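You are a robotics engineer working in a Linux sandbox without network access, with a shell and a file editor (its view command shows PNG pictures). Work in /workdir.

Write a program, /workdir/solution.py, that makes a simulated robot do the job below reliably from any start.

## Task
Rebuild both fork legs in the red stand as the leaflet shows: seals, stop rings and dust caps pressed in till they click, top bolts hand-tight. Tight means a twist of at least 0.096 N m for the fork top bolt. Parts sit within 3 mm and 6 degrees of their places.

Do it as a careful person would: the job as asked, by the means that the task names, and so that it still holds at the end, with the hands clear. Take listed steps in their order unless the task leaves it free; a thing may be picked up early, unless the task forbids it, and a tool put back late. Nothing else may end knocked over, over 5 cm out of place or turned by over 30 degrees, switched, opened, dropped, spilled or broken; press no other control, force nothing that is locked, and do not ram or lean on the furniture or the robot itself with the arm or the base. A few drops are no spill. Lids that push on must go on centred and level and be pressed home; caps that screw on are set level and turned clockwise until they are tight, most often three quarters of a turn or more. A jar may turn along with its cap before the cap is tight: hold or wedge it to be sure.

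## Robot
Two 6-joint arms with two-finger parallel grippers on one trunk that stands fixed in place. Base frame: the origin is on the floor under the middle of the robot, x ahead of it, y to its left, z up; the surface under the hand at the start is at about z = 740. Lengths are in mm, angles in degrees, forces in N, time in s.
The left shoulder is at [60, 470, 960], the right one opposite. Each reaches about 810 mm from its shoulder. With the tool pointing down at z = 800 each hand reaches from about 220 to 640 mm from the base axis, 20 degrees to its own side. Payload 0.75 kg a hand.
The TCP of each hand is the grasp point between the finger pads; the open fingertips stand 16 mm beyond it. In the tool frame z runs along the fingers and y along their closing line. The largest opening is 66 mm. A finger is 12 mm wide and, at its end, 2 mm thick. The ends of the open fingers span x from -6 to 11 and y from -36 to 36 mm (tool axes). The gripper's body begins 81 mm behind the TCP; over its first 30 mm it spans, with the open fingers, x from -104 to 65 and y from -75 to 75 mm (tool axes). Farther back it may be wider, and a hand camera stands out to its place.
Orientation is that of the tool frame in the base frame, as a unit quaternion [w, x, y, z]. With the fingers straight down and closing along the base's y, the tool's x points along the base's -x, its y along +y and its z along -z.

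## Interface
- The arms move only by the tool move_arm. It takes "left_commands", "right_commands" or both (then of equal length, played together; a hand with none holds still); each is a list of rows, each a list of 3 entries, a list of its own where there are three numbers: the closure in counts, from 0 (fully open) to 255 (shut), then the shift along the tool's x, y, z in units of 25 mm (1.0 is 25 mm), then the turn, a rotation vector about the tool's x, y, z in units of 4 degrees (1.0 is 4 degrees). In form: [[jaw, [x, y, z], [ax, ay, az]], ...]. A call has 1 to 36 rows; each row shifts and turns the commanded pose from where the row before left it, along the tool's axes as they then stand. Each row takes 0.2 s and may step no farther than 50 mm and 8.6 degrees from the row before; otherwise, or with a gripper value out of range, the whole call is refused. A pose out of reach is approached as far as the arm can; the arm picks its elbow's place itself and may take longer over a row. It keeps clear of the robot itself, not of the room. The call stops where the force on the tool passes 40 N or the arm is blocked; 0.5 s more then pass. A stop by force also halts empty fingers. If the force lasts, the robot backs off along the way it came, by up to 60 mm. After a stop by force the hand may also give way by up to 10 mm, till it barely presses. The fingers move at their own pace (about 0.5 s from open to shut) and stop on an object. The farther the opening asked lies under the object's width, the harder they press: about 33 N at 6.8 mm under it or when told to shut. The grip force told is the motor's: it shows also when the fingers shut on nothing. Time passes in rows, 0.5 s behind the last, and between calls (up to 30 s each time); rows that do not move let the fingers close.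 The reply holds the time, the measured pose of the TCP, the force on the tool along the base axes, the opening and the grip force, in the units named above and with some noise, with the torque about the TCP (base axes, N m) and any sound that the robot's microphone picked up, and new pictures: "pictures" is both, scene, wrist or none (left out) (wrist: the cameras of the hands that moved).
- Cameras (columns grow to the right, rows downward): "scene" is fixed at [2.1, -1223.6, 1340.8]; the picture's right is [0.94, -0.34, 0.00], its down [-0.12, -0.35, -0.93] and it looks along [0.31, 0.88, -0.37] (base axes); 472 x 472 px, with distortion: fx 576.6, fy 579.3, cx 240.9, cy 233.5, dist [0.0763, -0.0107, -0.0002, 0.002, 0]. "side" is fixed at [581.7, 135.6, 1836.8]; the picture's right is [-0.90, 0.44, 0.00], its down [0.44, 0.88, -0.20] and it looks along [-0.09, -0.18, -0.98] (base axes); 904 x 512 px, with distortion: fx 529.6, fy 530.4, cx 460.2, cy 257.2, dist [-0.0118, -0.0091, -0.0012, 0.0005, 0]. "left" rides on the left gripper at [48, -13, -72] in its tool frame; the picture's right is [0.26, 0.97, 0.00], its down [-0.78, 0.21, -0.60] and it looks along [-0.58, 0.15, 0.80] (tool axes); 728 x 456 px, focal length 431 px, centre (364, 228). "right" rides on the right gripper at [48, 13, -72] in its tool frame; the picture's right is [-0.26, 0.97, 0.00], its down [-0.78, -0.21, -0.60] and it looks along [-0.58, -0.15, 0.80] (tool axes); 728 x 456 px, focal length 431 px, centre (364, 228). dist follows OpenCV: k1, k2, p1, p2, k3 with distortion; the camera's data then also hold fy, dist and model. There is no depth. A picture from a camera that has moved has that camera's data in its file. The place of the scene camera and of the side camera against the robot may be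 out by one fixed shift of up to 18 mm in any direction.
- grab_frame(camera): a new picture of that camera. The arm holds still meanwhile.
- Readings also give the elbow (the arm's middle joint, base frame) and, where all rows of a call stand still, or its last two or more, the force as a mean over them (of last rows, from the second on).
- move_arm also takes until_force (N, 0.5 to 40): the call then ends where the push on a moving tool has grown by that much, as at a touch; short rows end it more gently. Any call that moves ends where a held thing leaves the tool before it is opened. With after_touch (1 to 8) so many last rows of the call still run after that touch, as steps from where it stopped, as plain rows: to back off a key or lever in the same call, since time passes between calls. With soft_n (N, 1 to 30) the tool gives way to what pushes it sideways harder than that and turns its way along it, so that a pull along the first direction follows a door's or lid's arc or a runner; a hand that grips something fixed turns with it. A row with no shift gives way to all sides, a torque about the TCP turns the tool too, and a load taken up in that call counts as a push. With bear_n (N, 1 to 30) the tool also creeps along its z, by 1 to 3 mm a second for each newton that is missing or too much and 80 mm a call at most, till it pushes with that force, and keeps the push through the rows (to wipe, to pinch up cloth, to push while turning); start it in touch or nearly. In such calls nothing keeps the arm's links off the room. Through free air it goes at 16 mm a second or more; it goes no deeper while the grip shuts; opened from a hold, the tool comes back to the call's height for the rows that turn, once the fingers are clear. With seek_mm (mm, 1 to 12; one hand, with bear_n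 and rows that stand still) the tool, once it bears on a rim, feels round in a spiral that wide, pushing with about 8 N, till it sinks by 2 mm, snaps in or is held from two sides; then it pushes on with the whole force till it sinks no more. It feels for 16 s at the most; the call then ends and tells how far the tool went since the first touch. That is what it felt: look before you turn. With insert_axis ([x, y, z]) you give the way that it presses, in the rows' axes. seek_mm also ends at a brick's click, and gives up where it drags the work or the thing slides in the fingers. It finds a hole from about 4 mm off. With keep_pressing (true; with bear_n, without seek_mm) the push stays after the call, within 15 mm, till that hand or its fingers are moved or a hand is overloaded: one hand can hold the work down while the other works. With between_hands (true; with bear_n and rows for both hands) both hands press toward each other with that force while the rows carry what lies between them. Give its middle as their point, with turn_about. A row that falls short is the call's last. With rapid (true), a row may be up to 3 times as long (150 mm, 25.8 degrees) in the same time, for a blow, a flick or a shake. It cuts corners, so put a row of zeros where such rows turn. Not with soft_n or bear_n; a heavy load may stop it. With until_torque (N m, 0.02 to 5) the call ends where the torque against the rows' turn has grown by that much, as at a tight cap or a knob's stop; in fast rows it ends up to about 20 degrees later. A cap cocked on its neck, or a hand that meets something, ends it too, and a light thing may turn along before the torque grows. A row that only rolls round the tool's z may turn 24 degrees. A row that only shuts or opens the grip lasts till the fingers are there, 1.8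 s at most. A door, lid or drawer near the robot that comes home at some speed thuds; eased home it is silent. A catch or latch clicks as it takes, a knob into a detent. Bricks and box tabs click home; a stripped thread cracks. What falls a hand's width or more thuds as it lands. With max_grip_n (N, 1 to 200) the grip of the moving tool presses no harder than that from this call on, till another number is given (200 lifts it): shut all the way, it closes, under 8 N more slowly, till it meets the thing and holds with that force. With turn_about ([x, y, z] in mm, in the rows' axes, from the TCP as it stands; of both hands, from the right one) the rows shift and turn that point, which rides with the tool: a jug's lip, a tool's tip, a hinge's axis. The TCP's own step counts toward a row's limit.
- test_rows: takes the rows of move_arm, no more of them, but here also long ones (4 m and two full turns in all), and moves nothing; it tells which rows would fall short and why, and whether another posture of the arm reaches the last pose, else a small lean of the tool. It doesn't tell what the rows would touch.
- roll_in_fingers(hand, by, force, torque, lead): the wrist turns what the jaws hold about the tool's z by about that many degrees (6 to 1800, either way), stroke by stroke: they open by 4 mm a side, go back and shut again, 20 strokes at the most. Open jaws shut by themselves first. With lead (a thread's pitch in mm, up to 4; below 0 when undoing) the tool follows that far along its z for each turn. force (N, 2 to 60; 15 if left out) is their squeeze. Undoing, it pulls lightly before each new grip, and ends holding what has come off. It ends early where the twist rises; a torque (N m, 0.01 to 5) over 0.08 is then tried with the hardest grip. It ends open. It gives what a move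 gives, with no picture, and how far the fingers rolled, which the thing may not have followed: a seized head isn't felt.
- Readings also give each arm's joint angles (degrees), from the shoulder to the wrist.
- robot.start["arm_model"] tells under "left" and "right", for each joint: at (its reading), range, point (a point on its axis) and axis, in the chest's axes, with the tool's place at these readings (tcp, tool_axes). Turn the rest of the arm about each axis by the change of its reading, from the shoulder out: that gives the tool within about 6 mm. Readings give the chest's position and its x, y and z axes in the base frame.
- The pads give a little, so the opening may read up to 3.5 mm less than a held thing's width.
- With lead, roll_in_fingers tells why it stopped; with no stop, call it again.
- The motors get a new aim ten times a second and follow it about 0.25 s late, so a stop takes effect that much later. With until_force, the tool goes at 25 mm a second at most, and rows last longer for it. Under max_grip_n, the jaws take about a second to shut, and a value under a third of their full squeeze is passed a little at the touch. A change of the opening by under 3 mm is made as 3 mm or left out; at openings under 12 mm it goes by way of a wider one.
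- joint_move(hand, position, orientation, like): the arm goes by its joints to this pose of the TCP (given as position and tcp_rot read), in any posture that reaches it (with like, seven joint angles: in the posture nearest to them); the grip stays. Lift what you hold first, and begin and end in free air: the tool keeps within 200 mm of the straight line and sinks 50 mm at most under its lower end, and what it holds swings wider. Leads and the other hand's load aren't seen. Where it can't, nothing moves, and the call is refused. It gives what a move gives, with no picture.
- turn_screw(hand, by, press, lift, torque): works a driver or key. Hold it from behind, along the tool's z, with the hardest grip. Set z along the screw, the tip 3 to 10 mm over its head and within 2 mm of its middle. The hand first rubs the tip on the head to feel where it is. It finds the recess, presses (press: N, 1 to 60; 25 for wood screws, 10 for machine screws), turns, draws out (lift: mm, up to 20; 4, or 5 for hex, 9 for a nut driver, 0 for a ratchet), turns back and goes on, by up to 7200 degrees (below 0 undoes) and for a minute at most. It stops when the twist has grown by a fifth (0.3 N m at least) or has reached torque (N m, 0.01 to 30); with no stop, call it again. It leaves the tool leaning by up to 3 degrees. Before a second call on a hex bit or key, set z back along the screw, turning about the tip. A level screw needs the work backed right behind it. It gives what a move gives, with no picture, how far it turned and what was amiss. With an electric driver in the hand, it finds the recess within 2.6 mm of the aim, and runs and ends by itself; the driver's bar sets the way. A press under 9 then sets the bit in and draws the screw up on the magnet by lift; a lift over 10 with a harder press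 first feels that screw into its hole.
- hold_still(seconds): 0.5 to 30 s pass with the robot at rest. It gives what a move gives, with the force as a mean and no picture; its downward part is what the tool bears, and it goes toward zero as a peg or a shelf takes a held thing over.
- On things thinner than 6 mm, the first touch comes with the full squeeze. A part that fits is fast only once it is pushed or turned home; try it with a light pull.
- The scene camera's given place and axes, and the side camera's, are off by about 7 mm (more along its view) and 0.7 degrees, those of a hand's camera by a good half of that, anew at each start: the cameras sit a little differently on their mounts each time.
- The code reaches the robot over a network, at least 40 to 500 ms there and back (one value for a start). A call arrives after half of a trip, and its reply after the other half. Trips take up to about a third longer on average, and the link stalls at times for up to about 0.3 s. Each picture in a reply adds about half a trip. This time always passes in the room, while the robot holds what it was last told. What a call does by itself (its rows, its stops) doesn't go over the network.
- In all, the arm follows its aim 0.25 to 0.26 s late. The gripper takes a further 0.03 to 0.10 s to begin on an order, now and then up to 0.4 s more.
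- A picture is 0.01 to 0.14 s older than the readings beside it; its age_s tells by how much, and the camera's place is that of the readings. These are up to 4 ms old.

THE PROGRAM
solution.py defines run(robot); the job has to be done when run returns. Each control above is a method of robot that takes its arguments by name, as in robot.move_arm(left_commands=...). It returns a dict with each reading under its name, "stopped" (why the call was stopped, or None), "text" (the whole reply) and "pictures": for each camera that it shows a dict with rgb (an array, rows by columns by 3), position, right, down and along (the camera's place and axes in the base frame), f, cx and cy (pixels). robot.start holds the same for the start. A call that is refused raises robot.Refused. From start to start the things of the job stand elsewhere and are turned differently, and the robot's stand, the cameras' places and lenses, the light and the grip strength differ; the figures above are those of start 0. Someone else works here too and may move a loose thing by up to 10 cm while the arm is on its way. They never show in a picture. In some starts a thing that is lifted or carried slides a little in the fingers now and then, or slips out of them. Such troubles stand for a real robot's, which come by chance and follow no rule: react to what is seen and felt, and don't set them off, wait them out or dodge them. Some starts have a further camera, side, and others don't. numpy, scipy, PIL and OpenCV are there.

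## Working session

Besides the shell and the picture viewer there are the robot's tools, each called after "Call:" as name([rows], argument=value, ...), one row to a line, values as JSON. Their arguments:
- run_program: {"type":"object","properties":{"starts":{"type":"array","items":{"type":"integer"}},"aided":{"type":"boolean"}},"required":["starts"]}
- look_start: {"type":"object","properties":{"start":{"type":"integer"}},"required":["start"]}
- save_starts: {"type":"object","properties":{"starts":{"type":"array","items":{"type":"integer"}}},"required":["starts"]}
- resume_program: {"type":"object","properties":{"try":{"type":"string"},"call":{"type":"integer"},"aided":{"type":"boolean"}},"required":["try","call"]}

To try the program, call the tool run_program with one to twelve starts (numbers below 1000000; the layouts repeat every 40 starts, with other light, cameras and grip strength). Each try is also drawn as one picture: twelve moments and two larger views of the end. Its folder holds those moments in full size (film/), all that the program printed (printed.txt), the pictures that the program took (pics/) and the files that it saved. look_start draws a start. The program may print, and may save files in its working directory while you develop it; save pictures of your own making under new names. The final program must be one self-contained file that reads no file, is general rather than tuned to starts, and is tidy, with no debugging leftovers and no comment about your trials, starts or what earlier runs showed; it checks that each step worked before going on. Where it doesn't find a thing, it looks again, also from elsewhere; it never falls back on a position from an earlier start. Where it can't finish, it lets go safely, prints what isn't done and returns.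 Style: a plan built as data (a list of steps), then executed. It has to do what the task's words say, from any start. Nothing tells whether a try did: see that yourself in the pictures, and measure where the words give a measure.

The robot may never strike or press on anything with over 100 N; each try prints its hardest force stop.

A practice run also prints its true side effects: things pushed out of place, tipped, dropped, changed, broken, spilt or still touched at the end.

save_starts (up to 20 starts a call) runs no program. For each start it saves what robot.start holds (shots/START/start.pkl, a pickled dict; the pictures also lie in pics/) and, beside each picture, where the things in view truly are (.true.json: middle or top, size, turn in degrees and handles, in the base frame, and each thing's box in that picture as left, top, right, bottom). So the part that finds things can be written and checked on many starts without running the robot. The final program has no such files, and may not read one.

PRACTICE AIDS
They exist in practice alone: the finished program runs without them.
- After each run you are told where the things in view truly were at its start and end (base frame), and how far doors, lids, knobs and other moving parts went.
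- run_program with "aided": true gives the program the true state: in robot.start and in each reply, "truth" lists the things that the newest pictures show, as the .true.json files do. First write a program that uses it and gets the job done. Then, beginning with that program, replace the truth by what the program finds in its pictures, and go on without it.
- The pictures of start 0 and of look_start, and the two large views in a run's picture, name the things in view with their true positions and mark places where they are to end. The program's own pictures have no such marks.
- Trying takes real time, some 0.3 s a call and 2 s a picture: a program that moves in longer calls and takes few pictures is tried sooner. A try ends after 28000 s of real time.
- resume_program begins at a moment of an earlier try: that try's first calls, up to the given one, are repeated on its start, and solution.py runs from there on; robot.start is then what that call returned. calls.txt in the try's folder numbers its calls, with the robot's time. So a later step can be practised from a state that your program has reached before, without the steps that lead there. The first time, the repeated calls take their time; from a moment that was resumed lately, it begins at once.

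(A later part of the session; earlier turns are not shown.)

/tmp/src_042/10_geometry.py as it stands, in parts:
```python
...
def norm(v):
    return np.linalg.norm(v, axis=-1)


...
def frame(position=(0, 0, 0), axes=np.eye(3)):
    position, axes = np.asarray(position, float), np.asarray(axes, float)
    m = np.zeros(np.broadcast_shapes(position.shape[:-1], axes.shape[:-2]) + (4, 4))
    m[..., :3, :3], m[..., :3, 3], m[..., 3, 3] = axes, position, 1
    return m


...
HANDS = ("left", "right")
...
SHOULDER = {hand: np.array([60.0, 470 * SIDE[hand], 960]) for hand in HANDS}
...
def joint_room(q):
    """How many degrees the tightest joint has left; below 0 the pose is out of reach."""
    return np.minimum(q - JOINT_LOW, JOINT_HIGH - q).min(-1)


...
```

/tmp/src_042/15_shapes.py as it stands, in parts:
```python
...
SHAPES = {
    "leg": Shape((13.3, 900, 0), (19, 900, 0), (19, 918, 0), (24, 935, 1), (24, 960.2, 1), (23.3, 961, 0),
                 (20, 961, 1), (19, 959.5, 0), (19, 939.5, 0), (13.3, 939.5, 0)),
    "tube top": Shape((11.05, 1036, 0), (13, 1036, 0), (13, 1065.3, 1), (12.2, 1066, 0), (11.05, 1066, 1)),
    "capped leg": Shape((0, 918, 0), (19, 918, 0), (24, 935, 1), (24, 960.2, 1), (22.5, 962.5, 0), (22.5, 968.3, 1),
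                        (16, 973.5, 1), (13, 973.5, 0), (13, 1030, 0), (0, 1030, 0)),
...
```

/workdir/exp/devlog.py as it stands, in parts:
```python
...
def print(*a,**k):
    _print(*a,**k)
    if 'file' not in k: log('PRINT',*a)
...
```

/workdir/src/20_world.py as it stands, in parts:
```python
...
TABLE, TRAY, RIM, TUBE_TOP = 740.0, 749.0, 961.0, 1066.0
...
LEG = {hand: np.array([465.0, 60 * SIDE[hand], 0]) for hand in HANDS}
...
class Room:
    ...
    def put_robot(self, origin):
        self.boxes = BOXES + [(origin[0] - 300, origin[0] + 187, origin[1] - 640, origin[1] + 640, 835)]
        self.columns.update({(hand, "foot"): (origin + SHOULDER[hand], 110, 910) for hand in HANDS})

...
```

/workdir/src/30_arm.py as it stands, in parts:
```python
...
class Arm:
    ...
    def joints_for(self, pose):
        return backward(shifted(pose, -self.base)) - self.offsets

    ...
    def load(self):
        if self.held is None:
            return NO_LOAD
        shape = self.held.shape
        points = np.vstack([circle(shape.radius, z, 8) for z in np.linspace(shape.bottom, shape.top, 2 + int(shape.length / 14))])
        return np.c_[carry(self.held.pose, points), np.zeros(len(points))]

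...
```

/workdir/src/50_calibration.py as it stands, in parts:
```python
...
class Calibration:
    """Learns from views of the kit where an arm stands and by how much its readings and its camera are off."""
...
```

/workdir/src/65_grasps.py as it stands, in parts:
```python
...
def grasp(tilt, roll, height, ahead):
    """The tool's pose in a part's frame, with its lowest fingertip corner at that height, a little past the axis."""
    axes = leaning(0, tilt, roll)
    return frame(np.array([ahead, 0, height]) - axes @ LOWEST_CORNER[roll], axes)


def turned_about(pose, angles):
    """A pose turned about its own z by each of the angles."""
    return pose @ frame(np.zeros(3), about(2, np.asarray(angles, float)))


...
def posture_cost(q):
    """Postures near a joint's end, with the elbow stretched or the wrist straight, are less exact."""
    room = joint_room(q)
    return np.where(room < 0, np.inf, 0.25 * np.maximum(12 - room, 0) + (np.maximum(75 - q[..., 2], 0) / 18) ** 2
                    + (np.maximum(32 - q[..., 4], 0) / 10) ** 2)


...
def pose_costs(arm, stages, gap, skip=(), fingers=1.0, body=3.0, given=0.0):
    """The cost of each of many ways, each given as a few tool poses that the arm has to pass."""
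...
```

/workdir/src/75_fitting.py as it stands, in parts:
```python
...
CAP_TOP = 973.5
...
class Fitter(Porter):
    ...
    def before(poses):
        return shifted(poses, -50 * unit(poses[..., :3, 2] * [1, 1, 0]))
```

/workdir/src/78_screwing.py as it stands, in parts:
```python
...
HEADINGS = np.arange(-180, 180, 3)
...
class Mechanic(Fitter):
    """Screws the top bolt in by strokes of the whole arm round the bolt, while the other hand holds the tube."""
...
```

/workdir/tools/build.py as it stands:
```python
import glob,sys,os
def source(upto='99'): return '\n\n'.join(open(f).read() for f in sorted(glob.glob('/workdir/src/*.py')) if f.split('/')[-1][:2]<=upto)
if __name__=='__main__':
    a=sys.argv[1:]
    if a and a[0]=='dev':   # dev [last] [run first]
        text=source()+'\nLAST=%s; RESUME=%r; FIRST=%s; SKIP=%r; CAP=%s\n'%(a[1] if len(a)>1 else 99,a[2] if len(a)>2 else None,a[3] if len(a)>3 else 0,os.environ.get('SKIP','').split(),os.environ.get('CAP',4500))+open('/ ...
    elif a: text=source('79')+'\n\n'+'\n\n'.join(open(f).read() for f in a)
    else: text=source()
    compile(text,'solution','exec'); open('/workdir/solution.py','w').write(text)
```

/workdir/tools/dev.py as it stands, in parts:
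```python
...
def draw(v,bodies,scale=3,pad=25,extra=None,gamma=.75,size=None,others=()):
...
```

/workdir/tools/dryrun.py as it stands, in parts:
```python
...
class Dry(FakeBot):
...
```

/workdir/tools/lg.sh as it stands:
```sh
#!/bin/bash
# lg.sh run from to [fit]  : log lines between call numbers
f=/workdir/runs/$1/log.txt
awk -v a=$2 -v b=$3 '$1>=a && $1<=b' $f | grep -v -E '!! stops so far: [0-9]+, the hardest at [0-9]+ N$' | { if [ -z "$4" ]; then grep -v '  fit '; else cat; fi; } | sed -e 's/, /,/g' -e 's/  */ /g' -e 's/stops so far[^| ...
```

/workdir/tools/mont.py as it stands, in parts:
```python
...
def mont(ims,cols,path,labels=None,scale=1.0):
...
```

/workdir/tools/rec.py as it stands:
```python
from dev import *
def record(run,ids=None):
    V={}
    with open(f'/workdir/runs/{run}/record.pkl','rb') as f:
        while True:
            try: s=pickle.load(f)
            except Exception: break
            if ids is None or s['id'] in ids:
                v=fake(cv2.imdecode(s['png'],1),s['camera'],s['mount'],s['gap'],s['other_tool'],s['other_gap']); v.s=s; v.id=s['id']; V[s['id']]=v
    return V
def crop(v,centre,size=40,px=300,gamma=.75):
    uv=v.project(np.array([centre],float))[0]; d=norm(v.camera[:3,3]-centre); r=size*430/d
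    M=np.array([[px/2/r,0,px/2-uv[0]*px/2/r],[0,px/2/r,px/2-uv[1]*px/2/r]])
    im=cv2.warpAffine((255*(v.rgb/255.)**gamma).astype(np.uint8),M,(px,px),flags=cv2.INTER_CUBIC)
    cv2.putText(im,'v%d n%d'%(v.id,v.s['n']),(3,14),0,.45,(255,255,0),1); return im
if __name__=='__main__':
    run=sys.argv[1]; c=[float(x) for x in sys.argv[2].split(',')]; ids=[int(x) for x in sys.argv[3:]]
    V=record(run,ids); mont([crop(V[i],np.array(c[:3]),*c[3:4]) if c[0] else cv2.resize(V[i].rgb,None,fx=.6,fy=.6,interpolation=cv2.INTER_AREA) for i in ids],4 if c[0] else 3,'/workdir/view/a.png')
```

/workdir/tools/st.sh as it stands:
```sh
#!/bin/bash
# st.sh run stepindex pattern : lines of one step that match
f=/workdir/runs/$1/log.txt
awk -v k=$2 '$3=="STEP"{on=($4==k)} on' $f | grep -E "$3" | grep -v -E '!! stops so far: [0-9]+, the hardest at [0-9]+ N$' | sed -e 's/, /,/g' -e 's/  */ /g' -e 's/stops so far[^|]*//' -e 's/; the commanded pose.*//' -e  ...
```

```bash
cd /workdir/tools; cat > /tmp/d1.py <<'EOF'
import sys; sys.argv=['x']
exec(open('/workdir/tools/dryrun.py').read())
for k in range(40):
    d=kit(k); far=max(norm((LEG[h]+d-SHOULDER[o])[:2]) for h,o in (('left','right'),('right','left'))); print('%d:%s:%.0f'%(k,d[:2].astype(int).tolist(),far),end=' ')
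print()
for k in (10,22,29):
    d=kit(k); bot=Dry(k); m=Mechanic(bot)
    for h in HANDS: m.calibrations[h]=Calibration(m.arms[h],d+[4,0,0])
    m.room.put_robot(-d); arm=m.arms['right']; helper=arm.other; leg=LEG['right']
    m.room.columns['right','tube']=(leg,13,TUBE_TOP+19); m.room.columns['right','cap']=(leg,20,CAP_TOP)
    for ahead in (7,3):
        ways = list(itertools.product(range(54, 103, 3), (0, 180), (992, 1004, 1016)))
        grasps = np.array([grasp(tilt, roll, height, ahead) for tilt, roll, height in ways])
        holds = (turned_about(frame(leg), HEADINGS)[None] @ grasps[:, None]).reshape(-1, 4, 4)
        q=helper.joints_for(holds); ok=joint_room(q)>0
        c=pose_costs(helper,[holds,m.before(holds)],46,fingers=0)
        print(k,d,ahead,ok.sum(),np.isfinite(c).sum(),c.min())
        for i in np.argsort(posture_cost(q))[:min(4,ok.sum())]: print('   ',ways[i//len(HEADINGS)],HEADINGS[i%len(HEADINGS)],q[i].round(),helper.joints_for(m.before(holds[i])).round(),c[i])
EOF
OMP_NUM_THREADS=1 timeout 250 python3 /tmp/d1.py; python3 - <<'EOF'
import pickle
s=pickle.load(open('/workdir/shots/10/start.pkl','rb'))
for j in s['arm_model']['left']['joints'] if 'joints' in s['arm_model']['left'] else s['arm_model']['left']: print(j)
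EOF
```

```text
0:[0, 0]:667 1:[0, -100]:749 2:[0, 0]:667 3:[0, 0]:667 4:[50, -100]:777 5:[50, 50]:737 6:[100, 0]:732 7:[0, -50]:707 8:[50, -50]:737 9:[0, -50]:707 10:[150, -50]:803 11:[50, -100]:777 12:[50, -50]:737 13:[0, -100]:749 14:[0, -100]:749 15:[0, 0]:667 16:[50, -50]:737 17:[0, -50]:707 18:[0, 0]:667 19:[0, 50]:707 20:[0, -100]:749 21:[50, -100]:777 22:[150, -50]:803 23:[0, 0]:667 24:[50, 0]:699 25:[0, 0]:667 26:[50, -50]:737 27:[100, 0]:732 28:[100, -50]:769 29:[100, -100]:807 30:[100, -50]:769 31:[0, 0]:667 32:[0, 0]:667 33:[50, 50]:737 34:[50, 50]:737 35:[100, 0]:732 36:[0, 0]:667 37:[0, -100]:749 38:[0, -50]:707 39:[50, 50]:737 
10 [150. -50.   0.] 7 0 0 inf
10 [150. -50.   0.] 3 107 67 10.569601904385017
    (96, 0, 992) -42 [ -48.   66.   34.  160.   17. -161.] [ -48.   51.   63.  168.   31. -169.] 11.60077004765299
    (99, 0, 1016) -42 [ -47.   65.   32.  162.   18. -162.] [ -48.   50.   63.  169.   32. -170.] 10.569601904385017
    (96, 0, 992) -51 [ -44.   66.   33. -156.   17.  157.] [ -44.   51.   63. -166.   31.  167.] 12.362441160190267
    (99, 0, 1016) -51 [ -44.   66.   32. -158.   18.  158.] [ -44.   50.   62. -166.   32.  167.] 10.64200231734103
22 [150. -50.   0.] 7 0 0 inf
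22 [150. -50.   0.] 3 107 67 10.569601904385017
    (96, 0, 992) -42 [ -48.   66.   34.  160.   17. -161.] [ -48.   51.   63.  168.   31. -169.] 11.60077004765299
    (99, 0, 1016) -42 [ -47.   65.   32.  162.   18. -162.] [ -48.   50.   63.  169.   32. -170.] 10.569601904385017
    (96, 0, 992) -51 [ -44.   66.   33. -156.   17.  157.] [ -44.   51.   63. -166.   31.  167.] 12.362441160190267
    (99, 0, 1016) -51 [ -44.   66.   32. -158.   18.  158.] [ -44.   50.   62. -166.   32.  167.] 10.64200231734103
29 [ 100. -100.    0.] 7 0 0 inf
29 [ 100. -100.    0.] 3 0 0 inf
at
range
point
axis
slides
tcp
tool_axes
```

```bash
cd /workdir/tools; python3 - <<'EOF'
import pickle
s=pickle.load(open('/workdir/shots/10/start.pkl','rb'))
for k in ('at','range','slides'): print(k,s['arm_model']['left'][k])
EOF
ls ../runs/041_start22 ../runs/041_start22/*.txt; grep -E "STEP|PRINT|plan_strokes" ../runs/041_start22/log.txt | tail -8 | cut -c1-150; grep -h -A4 "> hold_tube" ../runs/042_start{1,7}/log.txt | cut -c1-200
```

```text
at [52.69, 20.72, 0.0, 71.07, 0.15, 88.89, 52.45]
range [[-175.0, 175.0], [-104.0, 70.0], [0.0, 0.0], [2.0, 178.0], [-175.0, 175.0], [-105.0, 126.0], [-175.0, 175.0]]
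slides [False, False, False, False, False, False, False]
../runs/041_start22/calls.txt
../runs/041_start22/log.txt
../runs/041_start22/printed.txt

../runs/041_start22:
calls.txt
film
film.png
log.txt
pics
printed.txt
record.pkl
solution.py
state0.pkl
state1.pkl
state2.pkl
state3.pkl
state9.pkl
 178    496  STEP 2 right ring
 263    692  STEP 3 right tube
 273    714  PRINT right leg, tube in, gold end down: the right arm was stopped: stopped in row 3 (right hand): the force on the tool passed its limit
 275    718  PRINT right leg, tube in, gold end down: the right arm was stopped: stopped in row 3 (right hand): the force on the tool passed its limit
 277    722  PRINT right leg, tube in, gold end down: the right arm was stopped: stopped in row 4 (right hand): the force on the tool passed its limit
 345    860  PRINT right leg, tube in, gold end down: the tube does not go into its mouth
 401    971  PRINT right leg, tube in, gold end down: the tube does not go into its mouth
 458   1084  PRINT right leg, tube in, gold end down: the tube does not go into its mouth
 944   2526  > hold_tube left [458.4, -54.1, 1005.3]^[42.6, -38.3, 0.0]
 946   2541     travel left -> None | q [-65, 41, 78, 138, 36, 39] gap 45.9/0.1 F [1, 1, -1] miss [-0.2, 0.3, 0.1, -0.7, -0.4, 0.6]
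 947   2542       fit (v365) capped leg moved [1.7, 0.2, -0.5] turn 0.0 share 0.72 200
 948   2546     glide left -> None miss [-1.7, -1.4, -2.7] | q [-63, 50, 59, 132, 28, 47] gap 45.9/0.1 F [8, -14, 0]
 949   2547     settle left -> True 1 calls, miss [-0.4, -0.5, -1.3]
--
1447   3961  > hold_tube right [457.3, 55.6, 1017.3]^[49.6, 28.6, 0.0]
1449   3974     travel right -> None | q [63, 22, 110, -135, 49, -31] gap 46.0/0.0 F [4, 6, 0] miss [0.1, 0.3, -0.3, -0.2, -0.2, 0.1]
1450   3975       fit (v513) capped leg moved [2.4, -2.9, 0.0] turn 0.0 share 0.29 79
1451   3979     glide right -> None miss [-2.0, 3.4, -2.0] | q [59, 28, 98, -135, 43, -34] gap 46.0/0.0 F [-3, -3, -3]
1454   3985     settle right -> True 3 calls, miss [0.5, -0.3, -0.3]
```

```bash
cd /workdir; CAP=2000 SKIP="ring damper spring spacer bolt" python3 tools/build.py dev
```

```text
(no output)
```

Call:
run_program(starts=[4,12,28,19,6,29], aided=true)

```text
start 4: the program ran to its end; ended at 2003 s after 792 calls; force stops 0; side effects: none; picture: runs/044_start4/film.png
truly, at the start (base frame, mm): backing washer middle [377.0, 35.0, 764.0], turned -90.0 degrees; chrome fork tube middle [614.0, 125.0, 768.0], turned 0.0 degrees; damper rod middle [444.0, 80.0, 761.0], turned 0.0 degrees; short fork spring middle [554.0, 100.0, 764.0], turned 0.0 degrees; spring spacer middle [501.0, 224.0, 762.0], turned -155.0 degrees; backing washer middle [377.0, -235.0, 764.0], turned -90.0 degrees; chrome fork tube middle [614.0, -325.0, 768.0], turned -180.0 degrees; damper rod middle [444.0, -280.0, 761.0], turned 180.0 degrees; short fork spring middle [554.0, -300.0, 764.0], turned -180.0 degrees; spring spacer middle [327.0, -357.0, 753.0], turned -44.0 degrees; fork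 oil seal middle [500.0, 132.0, 754.0], turned 64.0 degrees; wire stop ring middle [377.0, 170.0, 764.0], turned -90.0 degrees; fork dust cap middle [426.0, 254.0, 757.0], turned 166.0 degrees; fork top bolt middle [561.0, 264.0, 761.0], turned -139.0 degrees; fork oil seal middle [466.0, -570.0, 745.0], turned 171.0 degrees; wire stop ring middle [377.0, -370.0, 764.0], turned -90.0 degrees
truly, at the end (base frame, mm): backing washer middle [515.0, -40.0, 940.0], turned -6.0 degrees; chrome fork tube middle [515.0, -40.0, 936.0], turned 148.0 degrees; damper rod middle [444.0, 80.0, 761.0], turned 0.0 degrees; short fork spring middle [554.0, 100.0, 764.0], turned 0.0 degrees; spring spacer middle [501.0, 224.0, 762.0], turned -155.0 degrees; backing washer middle [513.0, -160.0, 940.0], turned -38.0 degrees; chrome fork tube middle [514.0, -160.0, 936.0], turned -22.0 degrees; damper rod middle [444.0, -280.0, 761.0], turned 180.0 degrees; short fork spring middle [554.0, -300.0, 764.0], turned -180.0 degrees; spring spacer middle [327.0, -357.0, 753.0], turned -44.0 degrees; fork oil seal middle [515.0, -40.0, 947.0], turned 12.0 degrees; wire stop ring middle [377.0, 170.0, 764.0], turned -90.0 degrees; fork dust cap middle [522.0, -35.0, 1068.0], turned -163.0 degrees; fork top bolt middle [561.0, 264.0, 761.0], turned -139.0 degrees; fork oil seal middle [514.0, -160.0, 947.0], turned 170.0 degrees; wire stop ring middle [377.0, -370.0, 764.0], turned -90.0 degrees
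right leg, washer into the mouth: the washer is no longer in the right hand
right leg, oil seal pressed till it clicks: the seal is no longer in the right hand
right leg, oil seal pressed till it clicks: the seal has not gone into its place
right leg, oil seal pressed till it clicks: the seal is no longer in the right hand
right leg, dust cap over the tube and pressed home: the right arm was stopped in row 2 (right hand): the held thing left the tool; the commanded pose is now the measured one
right leg, dust cap over the tube and pressed home: the cap is no longer in the right hand
right leg, dust cap over the tube and pressed home: the cap does not go into its mouth
left leg, oil seal pressed till it clicks: the seal has not gone into its place
left leg, oil seal pressed till it clicks: the seal is no longer in the left hand
left leg, dust cap over the tube and pressed home: the cap is not where it was
left leg, dust cap over the tube and pressed home: the cap is no longer in the left hand
left leg, dust cap over the tube and pressed home: the cap is not where it was

start 12: the program ran to its end; ended at 2002 s after 776 calls; force stops 0; side effects: none; picture: runs/044_start12/film.png
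truly, at the start (base frame, mm): backing washer middle [377.0, 85.0, 764.0], turned -90.0 degrees; chrome fork tube middle [614.0, 175.0, 768.0], turned 0.0 degrees; damper rod middle [444.0, 130.0, 761.0], turned 0.0 degrees; short fork spring middle [554.0, 150.0, 764.0], turned 0.0 degrees; spring spacer middle [374.0, 43.0, 762.0], turned 94.0 degrees; backing washer middle [377.0, -185.0, 764.0], turned -90.0 degrees; chrome fork tube middle [614.0, -275.0, 768.0], turned -180.0 degrees; damper rod middle [444.0, -230.0, 761.0], turned 180.0 degrees; short fork spring middle [554.0, -250.0, 764.0], turned 180.0 degrees; spring spacer middle [513.0, -245.0, 762.0], turned -105.0 degrees; fork oil seal middle [391.0, -127.0, 754.0], turned -95.0 degrees; wire stop ring middle [377.0, 220.0, 764.0], turned -90.0 degrees; fork dust cap middle [497.0, 119.0, 757.0], turned -179.0 degrees; fork top bolt middle [491.0, 175.0, 761.0], turned -29.0 degrees; fork oil seal middle [521.0, -478.0, 745.0], turned 166.0 degrees; wire stop ring middle [377.0, -320.0, 764.0], turned -90.0 degrees
truly, at the end (base frame, mm): backing washer middle [515.0, 10.0, 940.0], turned -26.0 degrees; chrome fork tube middle [515.0, 10.0, 936.0], turned 174.0 degrees; damper rod middle [444.0, 130.0, 761.0], turned 0.0 degrees; short fork spring middle [554.0, 150.0, 764.0], turned 0.0 degrees; spring spacer middle [372.0, 38.0, 762.0], turned 95.0 degrees; backing washer middle [515.0, -110.0, 940.0], turned -167.0 degrees; chrome fork tube middle [515.0, -110.0, 936.0], turned -5.0 degrees; damper rod middle [444.0, -230.0, 761.0], turned 180.0 degrees; short fork spring middle [554.0, -250.0, 764.0], turned -180.0 degrees; spring spacer middle [513.0, -245.0, 762.0], turned -105.0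 degrees; fork oil seal middle [515.0, 10.0, 947.0], turned -94.0 degrees; wire stop ring middle [377.0, 220.0, 764.0], turned -90.0 degrees; fork dust cap middle [515.0, 11.0, 1069.0], turned 152.0 degrees; fork top bolt middle [491.0, 175.0, 761.0], turned -29.0 degrees; fork oil seal middle [515.0, -110.0, 947.0], turned 175.0 degrees; wire stop ring middle [377.0, -320.0, 764.0], turned -90.0 degrees
left leg, oil seal pressed till it clicks: the seal does not go into its mouth
left leg, oil seal pressed till it clicks: the seal has not gone into its place
left leg, oil seal pressed till it clicks: the seal is no longer in the left hand
left leg, dust cap over the tube and pressed home: the cap has not gone into its place

start 28: the program ran to its end; ended at 2002 s after 677 calls; force stops 1, the hardest at 40 N; side effects: fork tube is still touched; picture: runs/044_start28/film.png
truly, at the start (base frame, mm): backing washer middle [427.0, 85.0, 764.0], turned -90.0 degrees; chrome fork tube middle [664.0, 175.0, 768.0], turned 0.0 degrees; damper rod middle [494.0, 130.0, 761.0], turned 0.0 degrees; short fork spring middle [604.0, 150.0, 764.0], turned 0.0 degrees; spring spacer middle [535.0, 110.0, 762.0], turned -21.0 degrees; backing washer middle [427.0, -185.0, 764.0], turned -90.0 degrees; chrome fork tube middle [664.0, -275.0, 768.0], turned -180.0 degrees; damper rod middle [494.0, -230.0, 761.0], turned 180.0 degrees; short fork spring middle [604.0, -250.0, 764.0], turned 180.0 degrees; spring spacer middle [722.0, -289.0, 750.0], turned 87.0 degrees; fork oil seal middle [462.0, 28.0, 754.0], turned 86.0 degrees; wire stop ring middle [427.0, 220.0, 764.0], turned -90.0 degrees; fork dust cap middle [393.0, 281.0, 757.0],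 turned 93.0 degrees; fork top bolt middle [491.0, 241.0, 761.0], turned -143.0 degrees; fork oil seal middle [396.0, -402.0, 754.0], turned 117.0 degrees; wire stop ring middle [427.0, -320.0, 764.0], turned -90.0 degrees
truly, at the end (base frame, mm): backing washer middle [564.0, 11.0, 940.0], turned -122.0 degrees; chrome fork tube middle [563.0, 11.0, 1072.0], turned 144.0 degrees; damper rod middle [493.0, 130.0, 761.0], turned 0.0 degrees; short fork spring middle [603.0, 150.0, 764.0], turned 0.0 degrees; spring spacer middle [535.0, 110.0, 762.0], turned -21.0 degrees; backing washer middle [564.0, -109.0, 940.0], turned -40.0 degrees; chrome fork tube middle [565.0, -109.0, 936.0], turned -22.0 degrees; damper rod middle [493.0, -230.0, 761.0], turned 180.0 degrees; short fork spring middle [603.0, -250.0, 764.0], turned -180.0 degrees; spring spacer middle [722.0, -289.0, 750.0], turned 87.0 degrees; fork oil seal middle [564.0, 11.0, 947.0], turned 67.0 degrees; wire stop ring middle [426.0, 220.0, 764.0], turned -90.0 degrees; fork dust cap middle [393.0, 281.0, 757.0], turned 93.0 degrees; fork top bolt middle [491.0, 241.0, 761.0], turned -143.0 degrees; fork oil seal middle [565.0, -109.0, 947.0], turned 38.0 degrees; wire stop ring middle [427.0, -320.0, 764.0], turned -90.0 degrees
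right leg, oil seal pressed till it clicks: the seal has not gone into its place
right leg, oil seal pressed till it clicks: the seal is no longer in the right hand
right leg, dust cap over the tube and pressed home: the cap has not gone into its place
right leg, dust cap over the tube and pressed home: the cap has not gone into its place
left leg, oil seal pressed till it clicks: the seal has not gone into its place
left leg, oil seal pressed till it clicks: the seal is no longer in the left hand

start 19: the program ran to its end; ended at 2001 s after 742 calls; force stops 0; side effects: fork tube is still touched; picture: runs/044_start19/film.png
truly, at the start (base frame, mm): backing washer middle [327.0, 185.0, 764.0], turned -90.0 degrees; chrome fork tube middle [564.0, 275.0, 768.0], turned 0.0 degrees; damper rod middle [393.0, 230.0, 761.0], turned 0.0 degrees; short fork spring middle [504.0, 250.0, 764.0], turned 0.0 degrees; spring spacer middle [619.0, 384.0, 750.0], turned 87.0 degrees; backing washer middle [327.0, -85.0, 764.0], turned -90.0 degrees; chrome fork tube middle [564.0, -175.0, 768.0], turned -180.0 degrees; damper rod middle [394.0, -130.0, 761.0], turned 180.0 degrees; short fork spring middle [504.0, -150.0, 764.0], turned -180.0 degrees; spring spacer middle [344.0, -389.0, 753.0], turned -121.0 degrees; fork oil seal middle [322.0, -23.0, 754.0], turned -178.0 degrees; wire stop ring middle [327.0, 320.0, 764.0], turned -90.0 degrees; fork dust cap middle [500.0, 361.0, 757.0], turned 45.0 degrees; fork top bolt middle [459.0, 254.0, 761.0], turned 44.0 degrees; fork oil seal middle [311.0, -124.0, 754.0], turned -147.0 degrees; wire stop ring middle [327.0, -220.0, 764.0], turned -90.0 degrees
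truly, at the end (base frame, mm): backing washer middle [465.0, 110.0, 940.0], turned 112.0 degrees; chrome fork tube middle [465.0, 110.0, 936.0], turned 88.0 degrees; damper rod middle [393.0, 230.0, 761.0], turned 0.0 degrees; short fork spring middle [503.0, 250.0, 764.0], turned 0.0 degrees; spring spacer middle [619.0, 384.0, 750.0], turned 87.0 degrees; backing washer middle [465.0, -10.0, 940.0], turned -166.0 degrees; chrome fork tube middle [465.0, -11.0, 1098.0], turned 10.0 degrees; damper rod middle [394.0, -130.0, 761.0], turned 180.0 degrees; short fork spring middle [504.0, -150.0, 764.0], turned -180.0 degrees; spring spacer middle [344.0, -389.0, 753.0], turned -121.0 degrees; fork oil seal middle [465.0, 110.0, 947.0], turned 180.0 degrees; wire stop ring middle [327.0, 320.0, 764.0], turned -90.0 degrees; fork dust cap middle [465.0, 110.0, 964.0], turned 65.0 degrees; fork top bolt middle [459.0, 254.0, 761.0], turned 44.0 degrees; fork oil seal middle [465.0, -10.0, 947.0], turned -144.0 degrees; wire stop ring middle [327.0, -220.0, 764.0], turned -90.0 degrees
left leg, dust cap over the tube and pressed home: the cap has not gone into its place
right leg, oil seal pressed till it clicks: the seal has not gone into its place
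right leg, oil seal pressed till it clicks: the seal is no longer in the right hand
right leg, oil seal pressed till it clicks: the seal does not click

start 6: the program ran to its end; ended at 2003 s after 643 calls; force stops 0; side effects: fork tube is still touched; picture: runs/044_start6/film.png
truly, at the start (base frame, mm): backing washer middle [427.0, 135.0, 764.0], turned -90.0 degrees; chrome fork tube middle [664.0, 225.0, 768.0], turned 0.0 degrees; damper rod middle [494.0, 180.0, 761.0], turned 0.0 degrees; short fork spring middle [604.0, 200.0, 764.0], turned 0.0 degrees; spring spacer middle [497.0, 341.0, 762.0], turned -119.0 degrees; backing washer middle [427.0, -135.0, 764.0], turned -90.0 degrees; chrome fork tube middle [664.0, -225.0, 768.0], turned -180.0 degrees; damper rod middle [494.0, -180.0, 761.0], turned 180.0 degrees; short fork spring middle [604.0, -200.0, 764.0], turned -180.0 degrees; spring spacer middle [611.0, -335.0, 762.0], turned 165.0 degrees; fork oil seal middle [392.0, 98.0, 754.0], turned -30.0 degrees; wire stop ring middle [427.0, 270.0, 764.0], turned -90.0 degrees; fork dust cap middle [412.0, 353.0, 757.0], turned 37.0 degrees; fork top bolt middle [524.0, 276.0, 761.0], turned -14.0 degrees; fork oil seal middle [512.0, -352.0, 754.0], turned 16.0 degrees; wire stop ring middle [427.0, -270.0, 764.0], turned -90.0 degrees
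truly, at the end (base frame, mm): backing washer middle [564.0, 60.0, 940.0], turned -138.0 degrees; chrome fork tube middle [564.0, 60.0, 936.0], turned 143.0 degrees; damper rod middle [493.0, 180.0, 761.0], turned 0.0 degrees; short fork spring middle [603.0, 200.0, 764.0], turned 0.0 degrees; spring spacer middle [497.0, 341.0, 762.0], turned -119.0 degrees; backing washer middle [565.0, -60.0, 940.0], turned -61.0 degrees; chrome fork tube middle [564.0, -60.0, 1055.0], turned -7.0 degrees; damper rod middle [493.0, -180.0, 761.0], turned 180.0 degrees; short fork spring middle [604.0, -200.0, 764.0], turned -180.0 degrees; spring spacer middle [611.0, -335.0, 762.0], turned 165.0 degrees; fork oil seal middle [564.0, 60.0, 947.0], turned -94.0 degrees; wire stop ring middle [426.0, 270.0, 764.0], turned -90.0 degrees; fork dust cap middle [564.0, 60.0, 964.0], turned -94.0 degrees; fork top bolt middle [524.0, 276.0, 761.0], turned -14.0 degrees; fork oil seal middle [564.0, -60.0, 947.0], turned -114.0 degrees; wire stop ring middle [427.0, -270.0, 764.0], turned -90.0 degrees
right leg, oil seal pressed till it clicks: the right arm cannot go straight to its goal
right leg, oil seal pressed till it clicks: the seal sits in the hand so that it cannot be put in
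right leg, oil seal pressed till it clicks: the seal has not gone into its place
right leg, oil seal pressed till it clicks: the seal is no longer in the right hand

start 29: the program ran to its end; ended at 2001 s after 715 calls; force stops 0; side effects: fork tube is still touched; picture: runs/044_start29/film.png
truly, at the start (base frame, mm): backing washer middle [427.0, 35.0, 764.0], turned -90.0 degrees; chrome fork tube middle [664.0, 125.0, 768.0], turned 0.0 degrees; damper rod middle [494.0, 80.0, 761.0], turned 0.0 degrees; short fork spring middle [604.0, 100.0, 764.0], turned 0.0 degrees; spring spacer middle [470.0, -25.0, 762.0], turned -87.0 degrees; backing washer middle [427.0, -235.0, 764.0], turned -90.0 degrees; chrome fork tube middle [664.0, -325.0, 768.0], turned -180.0 degrees; damper rod middle [494.0, -280.0, 761.0], turned 180.0 degrees; short fork spring middle [604.0, -300.0, 764.0], turned -180.0 degrees; spring spacer middle [563.0, -359.0, 762.0], turned 64.0 degrees; fork oil seal middle [551.0, 75.0, 754.0], turned -161.0 degrees; wire stop ring middle [427.0, 170.0, 764.0], turned -90.0 degrees; fork dust cap middle [423.0, 248.0, 757.0], turned -54.0 degrees; fork top bolt middle [476.0, 175.0, 761.0], turned 86.0 degrees; fork oil seal middle [381.0, -323.0, 751.0], turned -28.0 degrees; wire stop ring middle [427.0, -370.0, 764.0], turned -90.0 degrees
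truly, at the end (base frame, mm): backing washer middle [564.0, -40.0, 940.0], turned -152.0 degrees; chrome fork tube middle [664.0, 124.0, 774.0], turned -178.0 degrees; damper rod middle [494.0, 80.0, 761.0], turned 0.0 degrees; short fork spring middle [604.0, 100.0, 764.0], turned 0.0 degrees; spring spacer middle [470.0, -25.0, 762.0], turned -87.0 degrees; backing washer middle [564.0, -160.0, 940.0], turned -174.0 degrees; chrome fork tube middle [564.0, -161.0, 936.0], turned -30.0 degrees; damper rod middle [494.0, -280.0, 761.0], turned 180.0 degrees; short fork spring middle [604.0, -300.0, 764.0], turned -180.0 degrees; spring spacer middle [563.0, -359.0, 762.0], turned 64.0 degrees; fork oil seal middle [565.0, -40.0, 947.0], turned 137.0 degrees; wire stop ring middle [427.0, 170.0, 764.0], turned -90.0 degrees; fork dust cap middle [423.0, 248.0, 757.0], turned -54.0 degrees; fork top bolt middle [476.0, 175.0, 761.0], turned 86.0 degrees; fork oil seal middle [564.0, -160.0, 947.0], turned 172.0 degrees; wire stop ring middle [427.0, -370.0, 764.0], turned -90.0 degrees
right leg, oil seal pressed till it clicks: the seal has not gone into its place
right leg, oil seal pressed till it clicks: the seal is no longer in the right hand
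right leg, oil seal pressed till it clicks: the seal is no longer in the right hand
left leg, oil seal pressed till it clicks: the left arm cannot go straight to its goal
left leg, oil seal pressed till it clicks: the seal has not gone into its place
left leg, oil seal pressed till it clicks: the seal is no longer in the left hand
```

```bash
cd /workdir; W=190 tools/st.sh 044_start19 10 'gauge ->|dip|settle|set_gap|refit|tamp|PRINT|!!|inspect|search|push|take|find_in_hand' | grep -v 'find_in_hand.*tip \[46' | head -64
```

```text
504  > take right seal@[311.1,-174.2,754.6]^[-0.2,0.1]
508  refit (v207) seal -> (seal@[311.2,-174.8,754.4]^[-0.1,-0.4] 0.83) TRUE [311,-174,754] tilt 0
510  refit (v208) seal -> (seal@[310.8,-174.9,754.3]^[0,-0.8] 0.84) TRUE [311,-174,754] tilt 0
513  settle right -> True 2 calls,miss [-0.2,0.2,-0.3] above 0.3
514  set_gap right 38.50 gap 38.9 force 0
515  set_gap right 32 gap 32.3 force 1.7
517  find_in_hand right -> True held [312.4,-175.7,795.3]^[-1.9,-1.1] tip [312.6,-175.6,790.3] TRUE [313,-176,798] tilt 1
517  < take -> True
521  < gauge -> True held [465.2,-59.8,987.3]^[0.2,-1.8] tip [465.2,-59.6,982.3] TRUE [465,-61,993] tilt 2
523  < gauge -> True held [466.6,-62.6,972.9]^[0.3,1.1] tip [466.6,-62.7,967.9] TRUE [467,-64,978] tilt 4
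528  settle right -> True 5 calls,miss [-0,0,-0] above 8
529  < gauge -> True held [465.2,-59.9,974.5]^[-0.3,0.9] tip [465.2,-60,969.5] TRUE [465,-61,979] tilt 4
530  dip 14.01 point [465.4,-60.6,955.9] gap 32.3/0.7 F [-5,-5,-3] held [465.4,-60.5,960.9]^[0.5,1.8]
531  < gauge -> True held [465.4,-60.7,961.1]^[0.7,2.8] tip [465.4,-60.9,956.1] TRUE [465,-62,966] tilt 5
532  set_gap right 48 gap 48.4 force 0.2
533  > inspect right seal@[465.4,-60.7,961.1]^[0.7,2.8]
535  refit (v218 v219) seal -> (seal@[465.1,-60.1,952.3]^[0.6,30.1,48.8] 0.73) TRUE [465,-60,952] tilt 32
535  refit (v218 v219) seal -> (seal@[465.9,-59.7,960.1]^[16.6,5.9,54.5] 0.57) TRUE [465,-60,952] tilt 32
535  refit (v218 v219) seal -> (seal@[465,-60.1,952.3]^[0.7,30.1,48.8] 0.73) TRUE [465,-60,952] tilt 32
535  > tamp right seal@[465.1,-60.1,952.3]^[0.6,30.1,48.8]
546  settle right -> True 5 calls,miss [0.2,0,-0.6] above 15.2
547  dip 4.00 point [465.5,-59.3,972] gap 22.4/0.1 F [-4,-11,-2]
548  dip 4.00 point [466.4,-57.9,968.7] gap 22.4/0 F [-2,-3,0]
549  dip 4.61 point [466.6,-57.4,965.3] gap 22.4/0 F [-1,-2,0]
550  dip 5.25 point [467.4,-56.8,963.9] gap 22.4/0.1 F [5,12,2]
551  dip 7.85 point [468,-56.7,962.5] gap 22.4/0.2 F [-1,-1,3]
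552  < tamp -> True
552  > inspect right seal@[465.1,-60.1,952.3]^[0.6,30.1,48.8]
554  refit (v221) seal -> (seal@[465.4,-59.9,954.3]^[-0.2,0.1] 0.56) TRUE [465,-60,952] tilt 27
554  refit (v221) seal -> (seal@[465.6,-60,952]^[-0.2,26.7,50.7] 0.68) TRUE [465,-60,952] tilt 27
554  refit (v221) seal -> (seal@[465.5,-60,952.1]^[-0,26.9,50.6] 0.68) TRUE [465,-60,952] tilt 27
554  < inspect -> True
554  < inspect -> True
554  PRINT right leg,oil seal pressed till it clicks: the seal has not gone into its place
554  > take right seal@[465.5,-60,952.1]^[-0,26.9,50.6]
558  refit (v222) seal -> (seal@[465.9,-60.2,951.8]^[-1,24.7,51.7] 0.64) TRUE [465,-60,952] tilt 27
560  refit (v223) seal -> (seal@[465.6,-60.5,951]^[-0.8,24.4,51.9] 0.67) TRUE [465,-60,952] tilt 27
564  settle right -> True 3 calls,miss [-0.5,0.2,-0.3] above 0.3
565  set_gap right 38.50 gap 49.5 force 33.6
566  set_gap right 32 gap 49.5 force 32.6
567  !! stopped in row 6 (right hand): the held thing left the tool
568  PRINT right leg,oil seal pressed till it clicks: the seal is no longer in the right hand
569  set_gap right 41.90 gap 41.8 force 0.1
570  > inspect right seal@[467.1,-59.3,976.3]^[-0.8,24.7,51.7]
573  refit (v224) seal -> (seal@[464.2,-59.7,967.7]^[21,27,46] 0.67) TRUE [465,-60,953] tilt 29
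573  refit (v224) seal -> (seal@[466,-59.4,963.9]^[22.4,11.2,51.5] 0.62) TRUE [465,-60,953] tilt 29
573  refit (v224) seal -> (seal@[466.1,-55.9,965.1]^[4.2,29.3,49.1] 0.57) TRUE [465,-60,953] tilt 29
573  > tamp right seal@[464.2,-59.7,967.7]^[21,27,46]
582  settle right -> False 6 calls,miss [-0.6,-1.4,-1.1] above 31.6
583  dip 4.00 point [465.4,-58.4,988.1] gap 21.6/0 F [-2,-5,-2]
584  dip 4.00 point [466.2,-57.3,984.6] gap 21.6/0 F [-2,-5,-2]
585  dip 4.53 point [466.4,-56.8,978.8] gap 21.6/0 F [0,-2,-1]
586  dip 4.00 point [467,-56,975.1] gap 21.6/0.2 F [-5,-13,-2]
587  dip 4.23 point [468.1,-55.7,970.1] gap 21.6/0 F [2,5,-1]
588  dip 4.00 point [468,-55.3,965.3] gap 21.6/0.1 F [1,1,-1]
589  dip 4.00 point [468.9,-54.8,964] gap 21.6/0.3 F [-3,-4,1]
590  dip 6.61 point [469.2,-54.4,962.6] gap 21.6/0.1 F [3,9,1]
591  < tamp -> True
591  > inspect right seal@[464.2,-59.7,967.7]^[21,27,46]
593  refit (v226) seal -> (seal@[466,-60,961.1]^[11.8,-1.3,56.1] 0.57) TRUE [465,-60,952] tilt 25
593  refit (v226) seal -> (seal@[464.2,-60.7,965.4]^[6.6,11.3,55.8] 0.54) TRUE [465,-60,952] tilt 25
593  refit (v226) seal -> (seal@[465.8,-59.8,962.6]^[2.5,3.9] 0.53) TRUE [465,-60,952] tilt 25
593  refit (v226) seal -> (seal@[464.3,-59.7,947.8]^[-1,-0.2] 0.42) TRUE [465,-60,952] tilt 25
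593  < inspect -> True
```

```bash
cd /workdir/tools; cat > /tmp/v1.py <<'EOF'
import sys; sys.path.insert(0,'/workdir/tools')
from rec import *
V=record('044_start19',range(209,220))
for i,v in V.items(): print(i,v.s['hand'],v.s['n'],[ (t['centre'],t['size'],t['tilt']) for t in v.s['truth'] if 'seal' in t['name']][-1:])
mont([crop(V[i],np.array([465,-60,z]),36,380,.55) for i,z in ((215,968),(217,963),(219,960),(214,968),(216,963),(218,960))],3,'/workdir/view/a.png')
EOF
OMP_NUM_THREADS=1 timeout 100 python3 /tmp/v1.py
```

```text
209 right 517 [([313.0, -126.0, 798.0], [37.0, 37.0, 10.0], 1)]
210 right 521 [([465.0, -11.0, 993.0], [37.0, 37.0, 10.0], 2)]
211 left 521 [([465.0, -11.0, 993.0], [37.0, 37.0, 10.0], 2)]
212 right 523 [([467.0, -14.0, 978.0], [37.0, 37.0, 10.0], 4)]
213 left 523 [([467.0, -14.0, 978.0], [37.0, 37.0, 10.0], 4)]
214 right 529 [([465.0, -11.0, 979.0], [37.0, 37.0, 10.0], 4)]
215 left 529 [([465.0, -11.0, 979.0], [37.0, 37.0, 10.0], 4)]
216 right 531 [([465.0, -12.0, 966.0], [37.0, 37.0, 10.0], 5)]
217 left 531 [([465.0, -12.0, 966.0], [37.0, 37.0, 10.0], 5)]
218 right 535 [([465.0, -10.0, 952.0], [37.0, 37.0, 10.0], 32)]
219 left 535 [([465.0, -10.0, 952.0], [37.0, 37.0, 10.0], 32)]
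```

View /workdir/view/a.png

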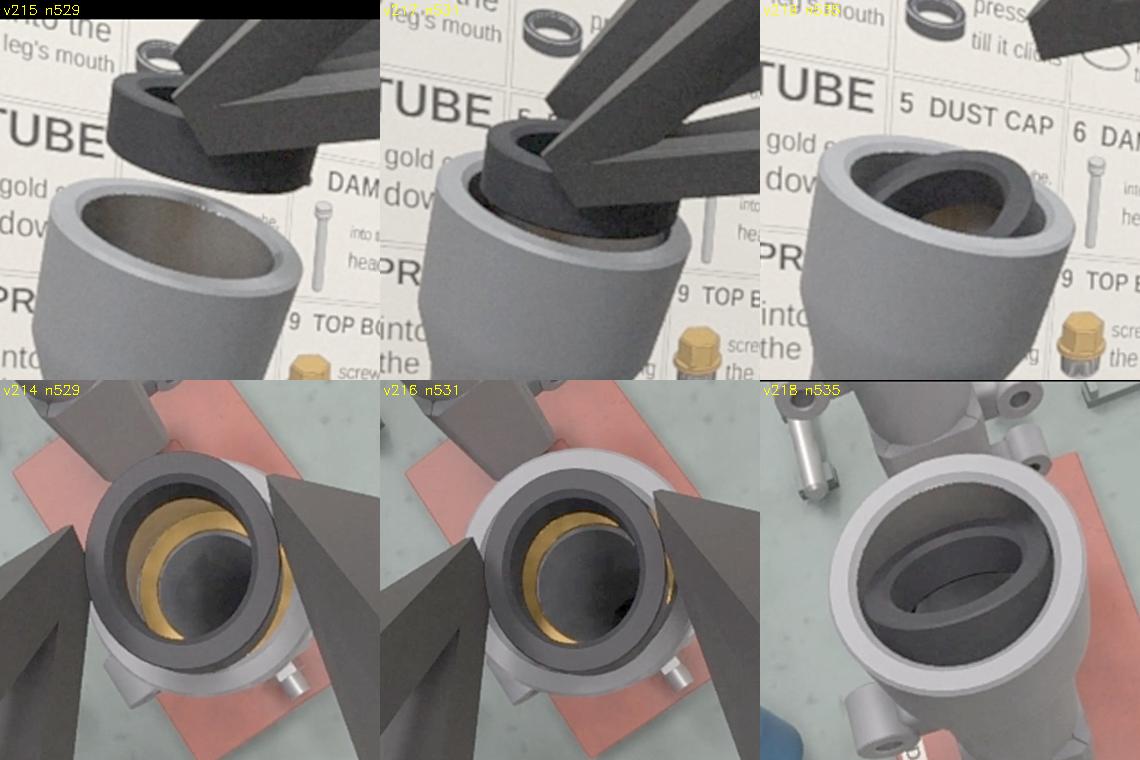

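```bash
cd /workdir/tools; cat > /tmp/v2.py <<'EOF'
import sys; sys.path.insert(0,'/workdir/tools')
from rec import *
V=record('044_start19',range(207,220))
ims=[]
for i,z in ((211,987.3),(215,974.5),(217,961.1),(209,0),(210,987.3),(214,974.5)):
    v=V[i]
    if z: bodies=[(SHAPES['seal'],frame([465.2,-60,z])),(SHAPES['leg'],frame(LEG['right']))]
    else: bodies=[(SHAPES['seal'],frame([312.4,-175.7,795.3]))]
    ims.append(draw(v,bodies,size=380,gamma=.55,pad=15))
mont(ims,3,'/workdir/view/a.png')
EOF
OMP_NUM_THREADS=1 timeout 100 python3 /tmp/v2.py; cd ..; W=170 tools/lg.sh 044_start19 517 523 fit
```

```text
 517 1429 fit (v209) seal moved [-0.1,0.9,-3.4] turn 1.5 share 0.65 117
 517 1429 find_in_hand right -> True held [312.4,-175.7,795.3]^[-1.9,-1.1,57.3] tip [312.6,-175.6,790.3] TRUE [313,-176,798] tilt 1 yaw -149 bases [-0,-0,0] [-0,-0,-0]
 517 1429 < take -> True 
 517 1429 > lead_in right
 517 1429 > bring_over right
 518 1434 travel right -> None | q [42,24,79,32,38,137] gap 32.3/0.8 F [-2,-2,-2] held [464.5,-61.7,988.3]^[0.7,0.4,57.3] miss [-0.1,0.2,0.2,0.1,0.3,0.1]
 520 1444 travel left -> None | q [-66,31,108,132,62,27] gap 66/0.1 F [0,1,-1] miss [-0.4,0.5,0.2,0.2,-0.2,-0.1]
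 520 1444 < bring_over -> (right left) 
 520 1444 > gauge (right left)
 521 1444 fit (v210) leg moved [0.3,-0.9,0.7] turn 0 share 0.73 64
 521 1444 fit (v211) leg moved [-0.6,-0,-0.1] turn 0 share 0.73 176
 521 1444 fit (v210 v211) seal moved [-0.2,0.8,-2.2] turn 2.1 share 0.60 175
 521 1444 fit (v210 v211) seal moved [0.5,1.9,-1.1] turn 8 share 0.57 157
 521 1444 fit (v210 v211) seal moved [-0.6,-0.7,-1.4] turn 6.1 share 0.60 164
 521 1444 find_in_hand right -> True held [465.2,-59.8,987.4]^[0.1,-1.8,57.3] tip [465.2,-59.6,982.4] TRUE [465,-61,993] tilt 2 yaw -148 bases [-0.3,0.9,-0.7] [0.6,0,0.1]
 521 1444 < gauge -> True held [465.2,-59.8,987.3]^[0.2,-1.8,57.3] tip [465.2,-59.6,982.3] TRUE [465,-61,993] tilt 2 yaw -148 bases [-0.3,0.9,-0.8] [0.6,0.1,0.1]
 522 1448 glide right -> None miss [1.6,-2.6,-0.9] | q [42,24,79,30,37,138] gap 32.3/1 F [1,2,-1] held [466.6,-62.6,972.1]^[0.1,0.1,57.3]
 522 1448 > gauge (right left)
 523 1448 fit (v212 v213) seal moved [0.1,-0.2,0.8] turn 1.1 share 0.55 168
 523 1448 fit (v212 v213) seal moved [0.8,1.4,0.9] turn 5.9 share 0.54 166
 523 1448 fit (v212 v213) seal moved [-1.6,-0.8,4.3] turn 7.2 share 0.46 171
 523 1448 find_in_hand right -> True held [466.6,-62.8,973]^[0.3,1.2,57.3] tip [466.6,-62.9,968] TRUE [467,-64,978] tilt 4 yaw -148 bases [-0.3,0.9,-0.7] [0.6,0,0.1]
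 523 1448 < gauge -> True held [466.6,-62.6,972.9]^[0.3,1.1,57.3] tip [466.6,-62.7,967.9] TRUE [467,-64,978] tilt 4 yaw -148 bases [-0.2,1.1,-0.5] [0.7,-0.1,-0]
 523 1448 > centre (right left) [0,0,0]
```

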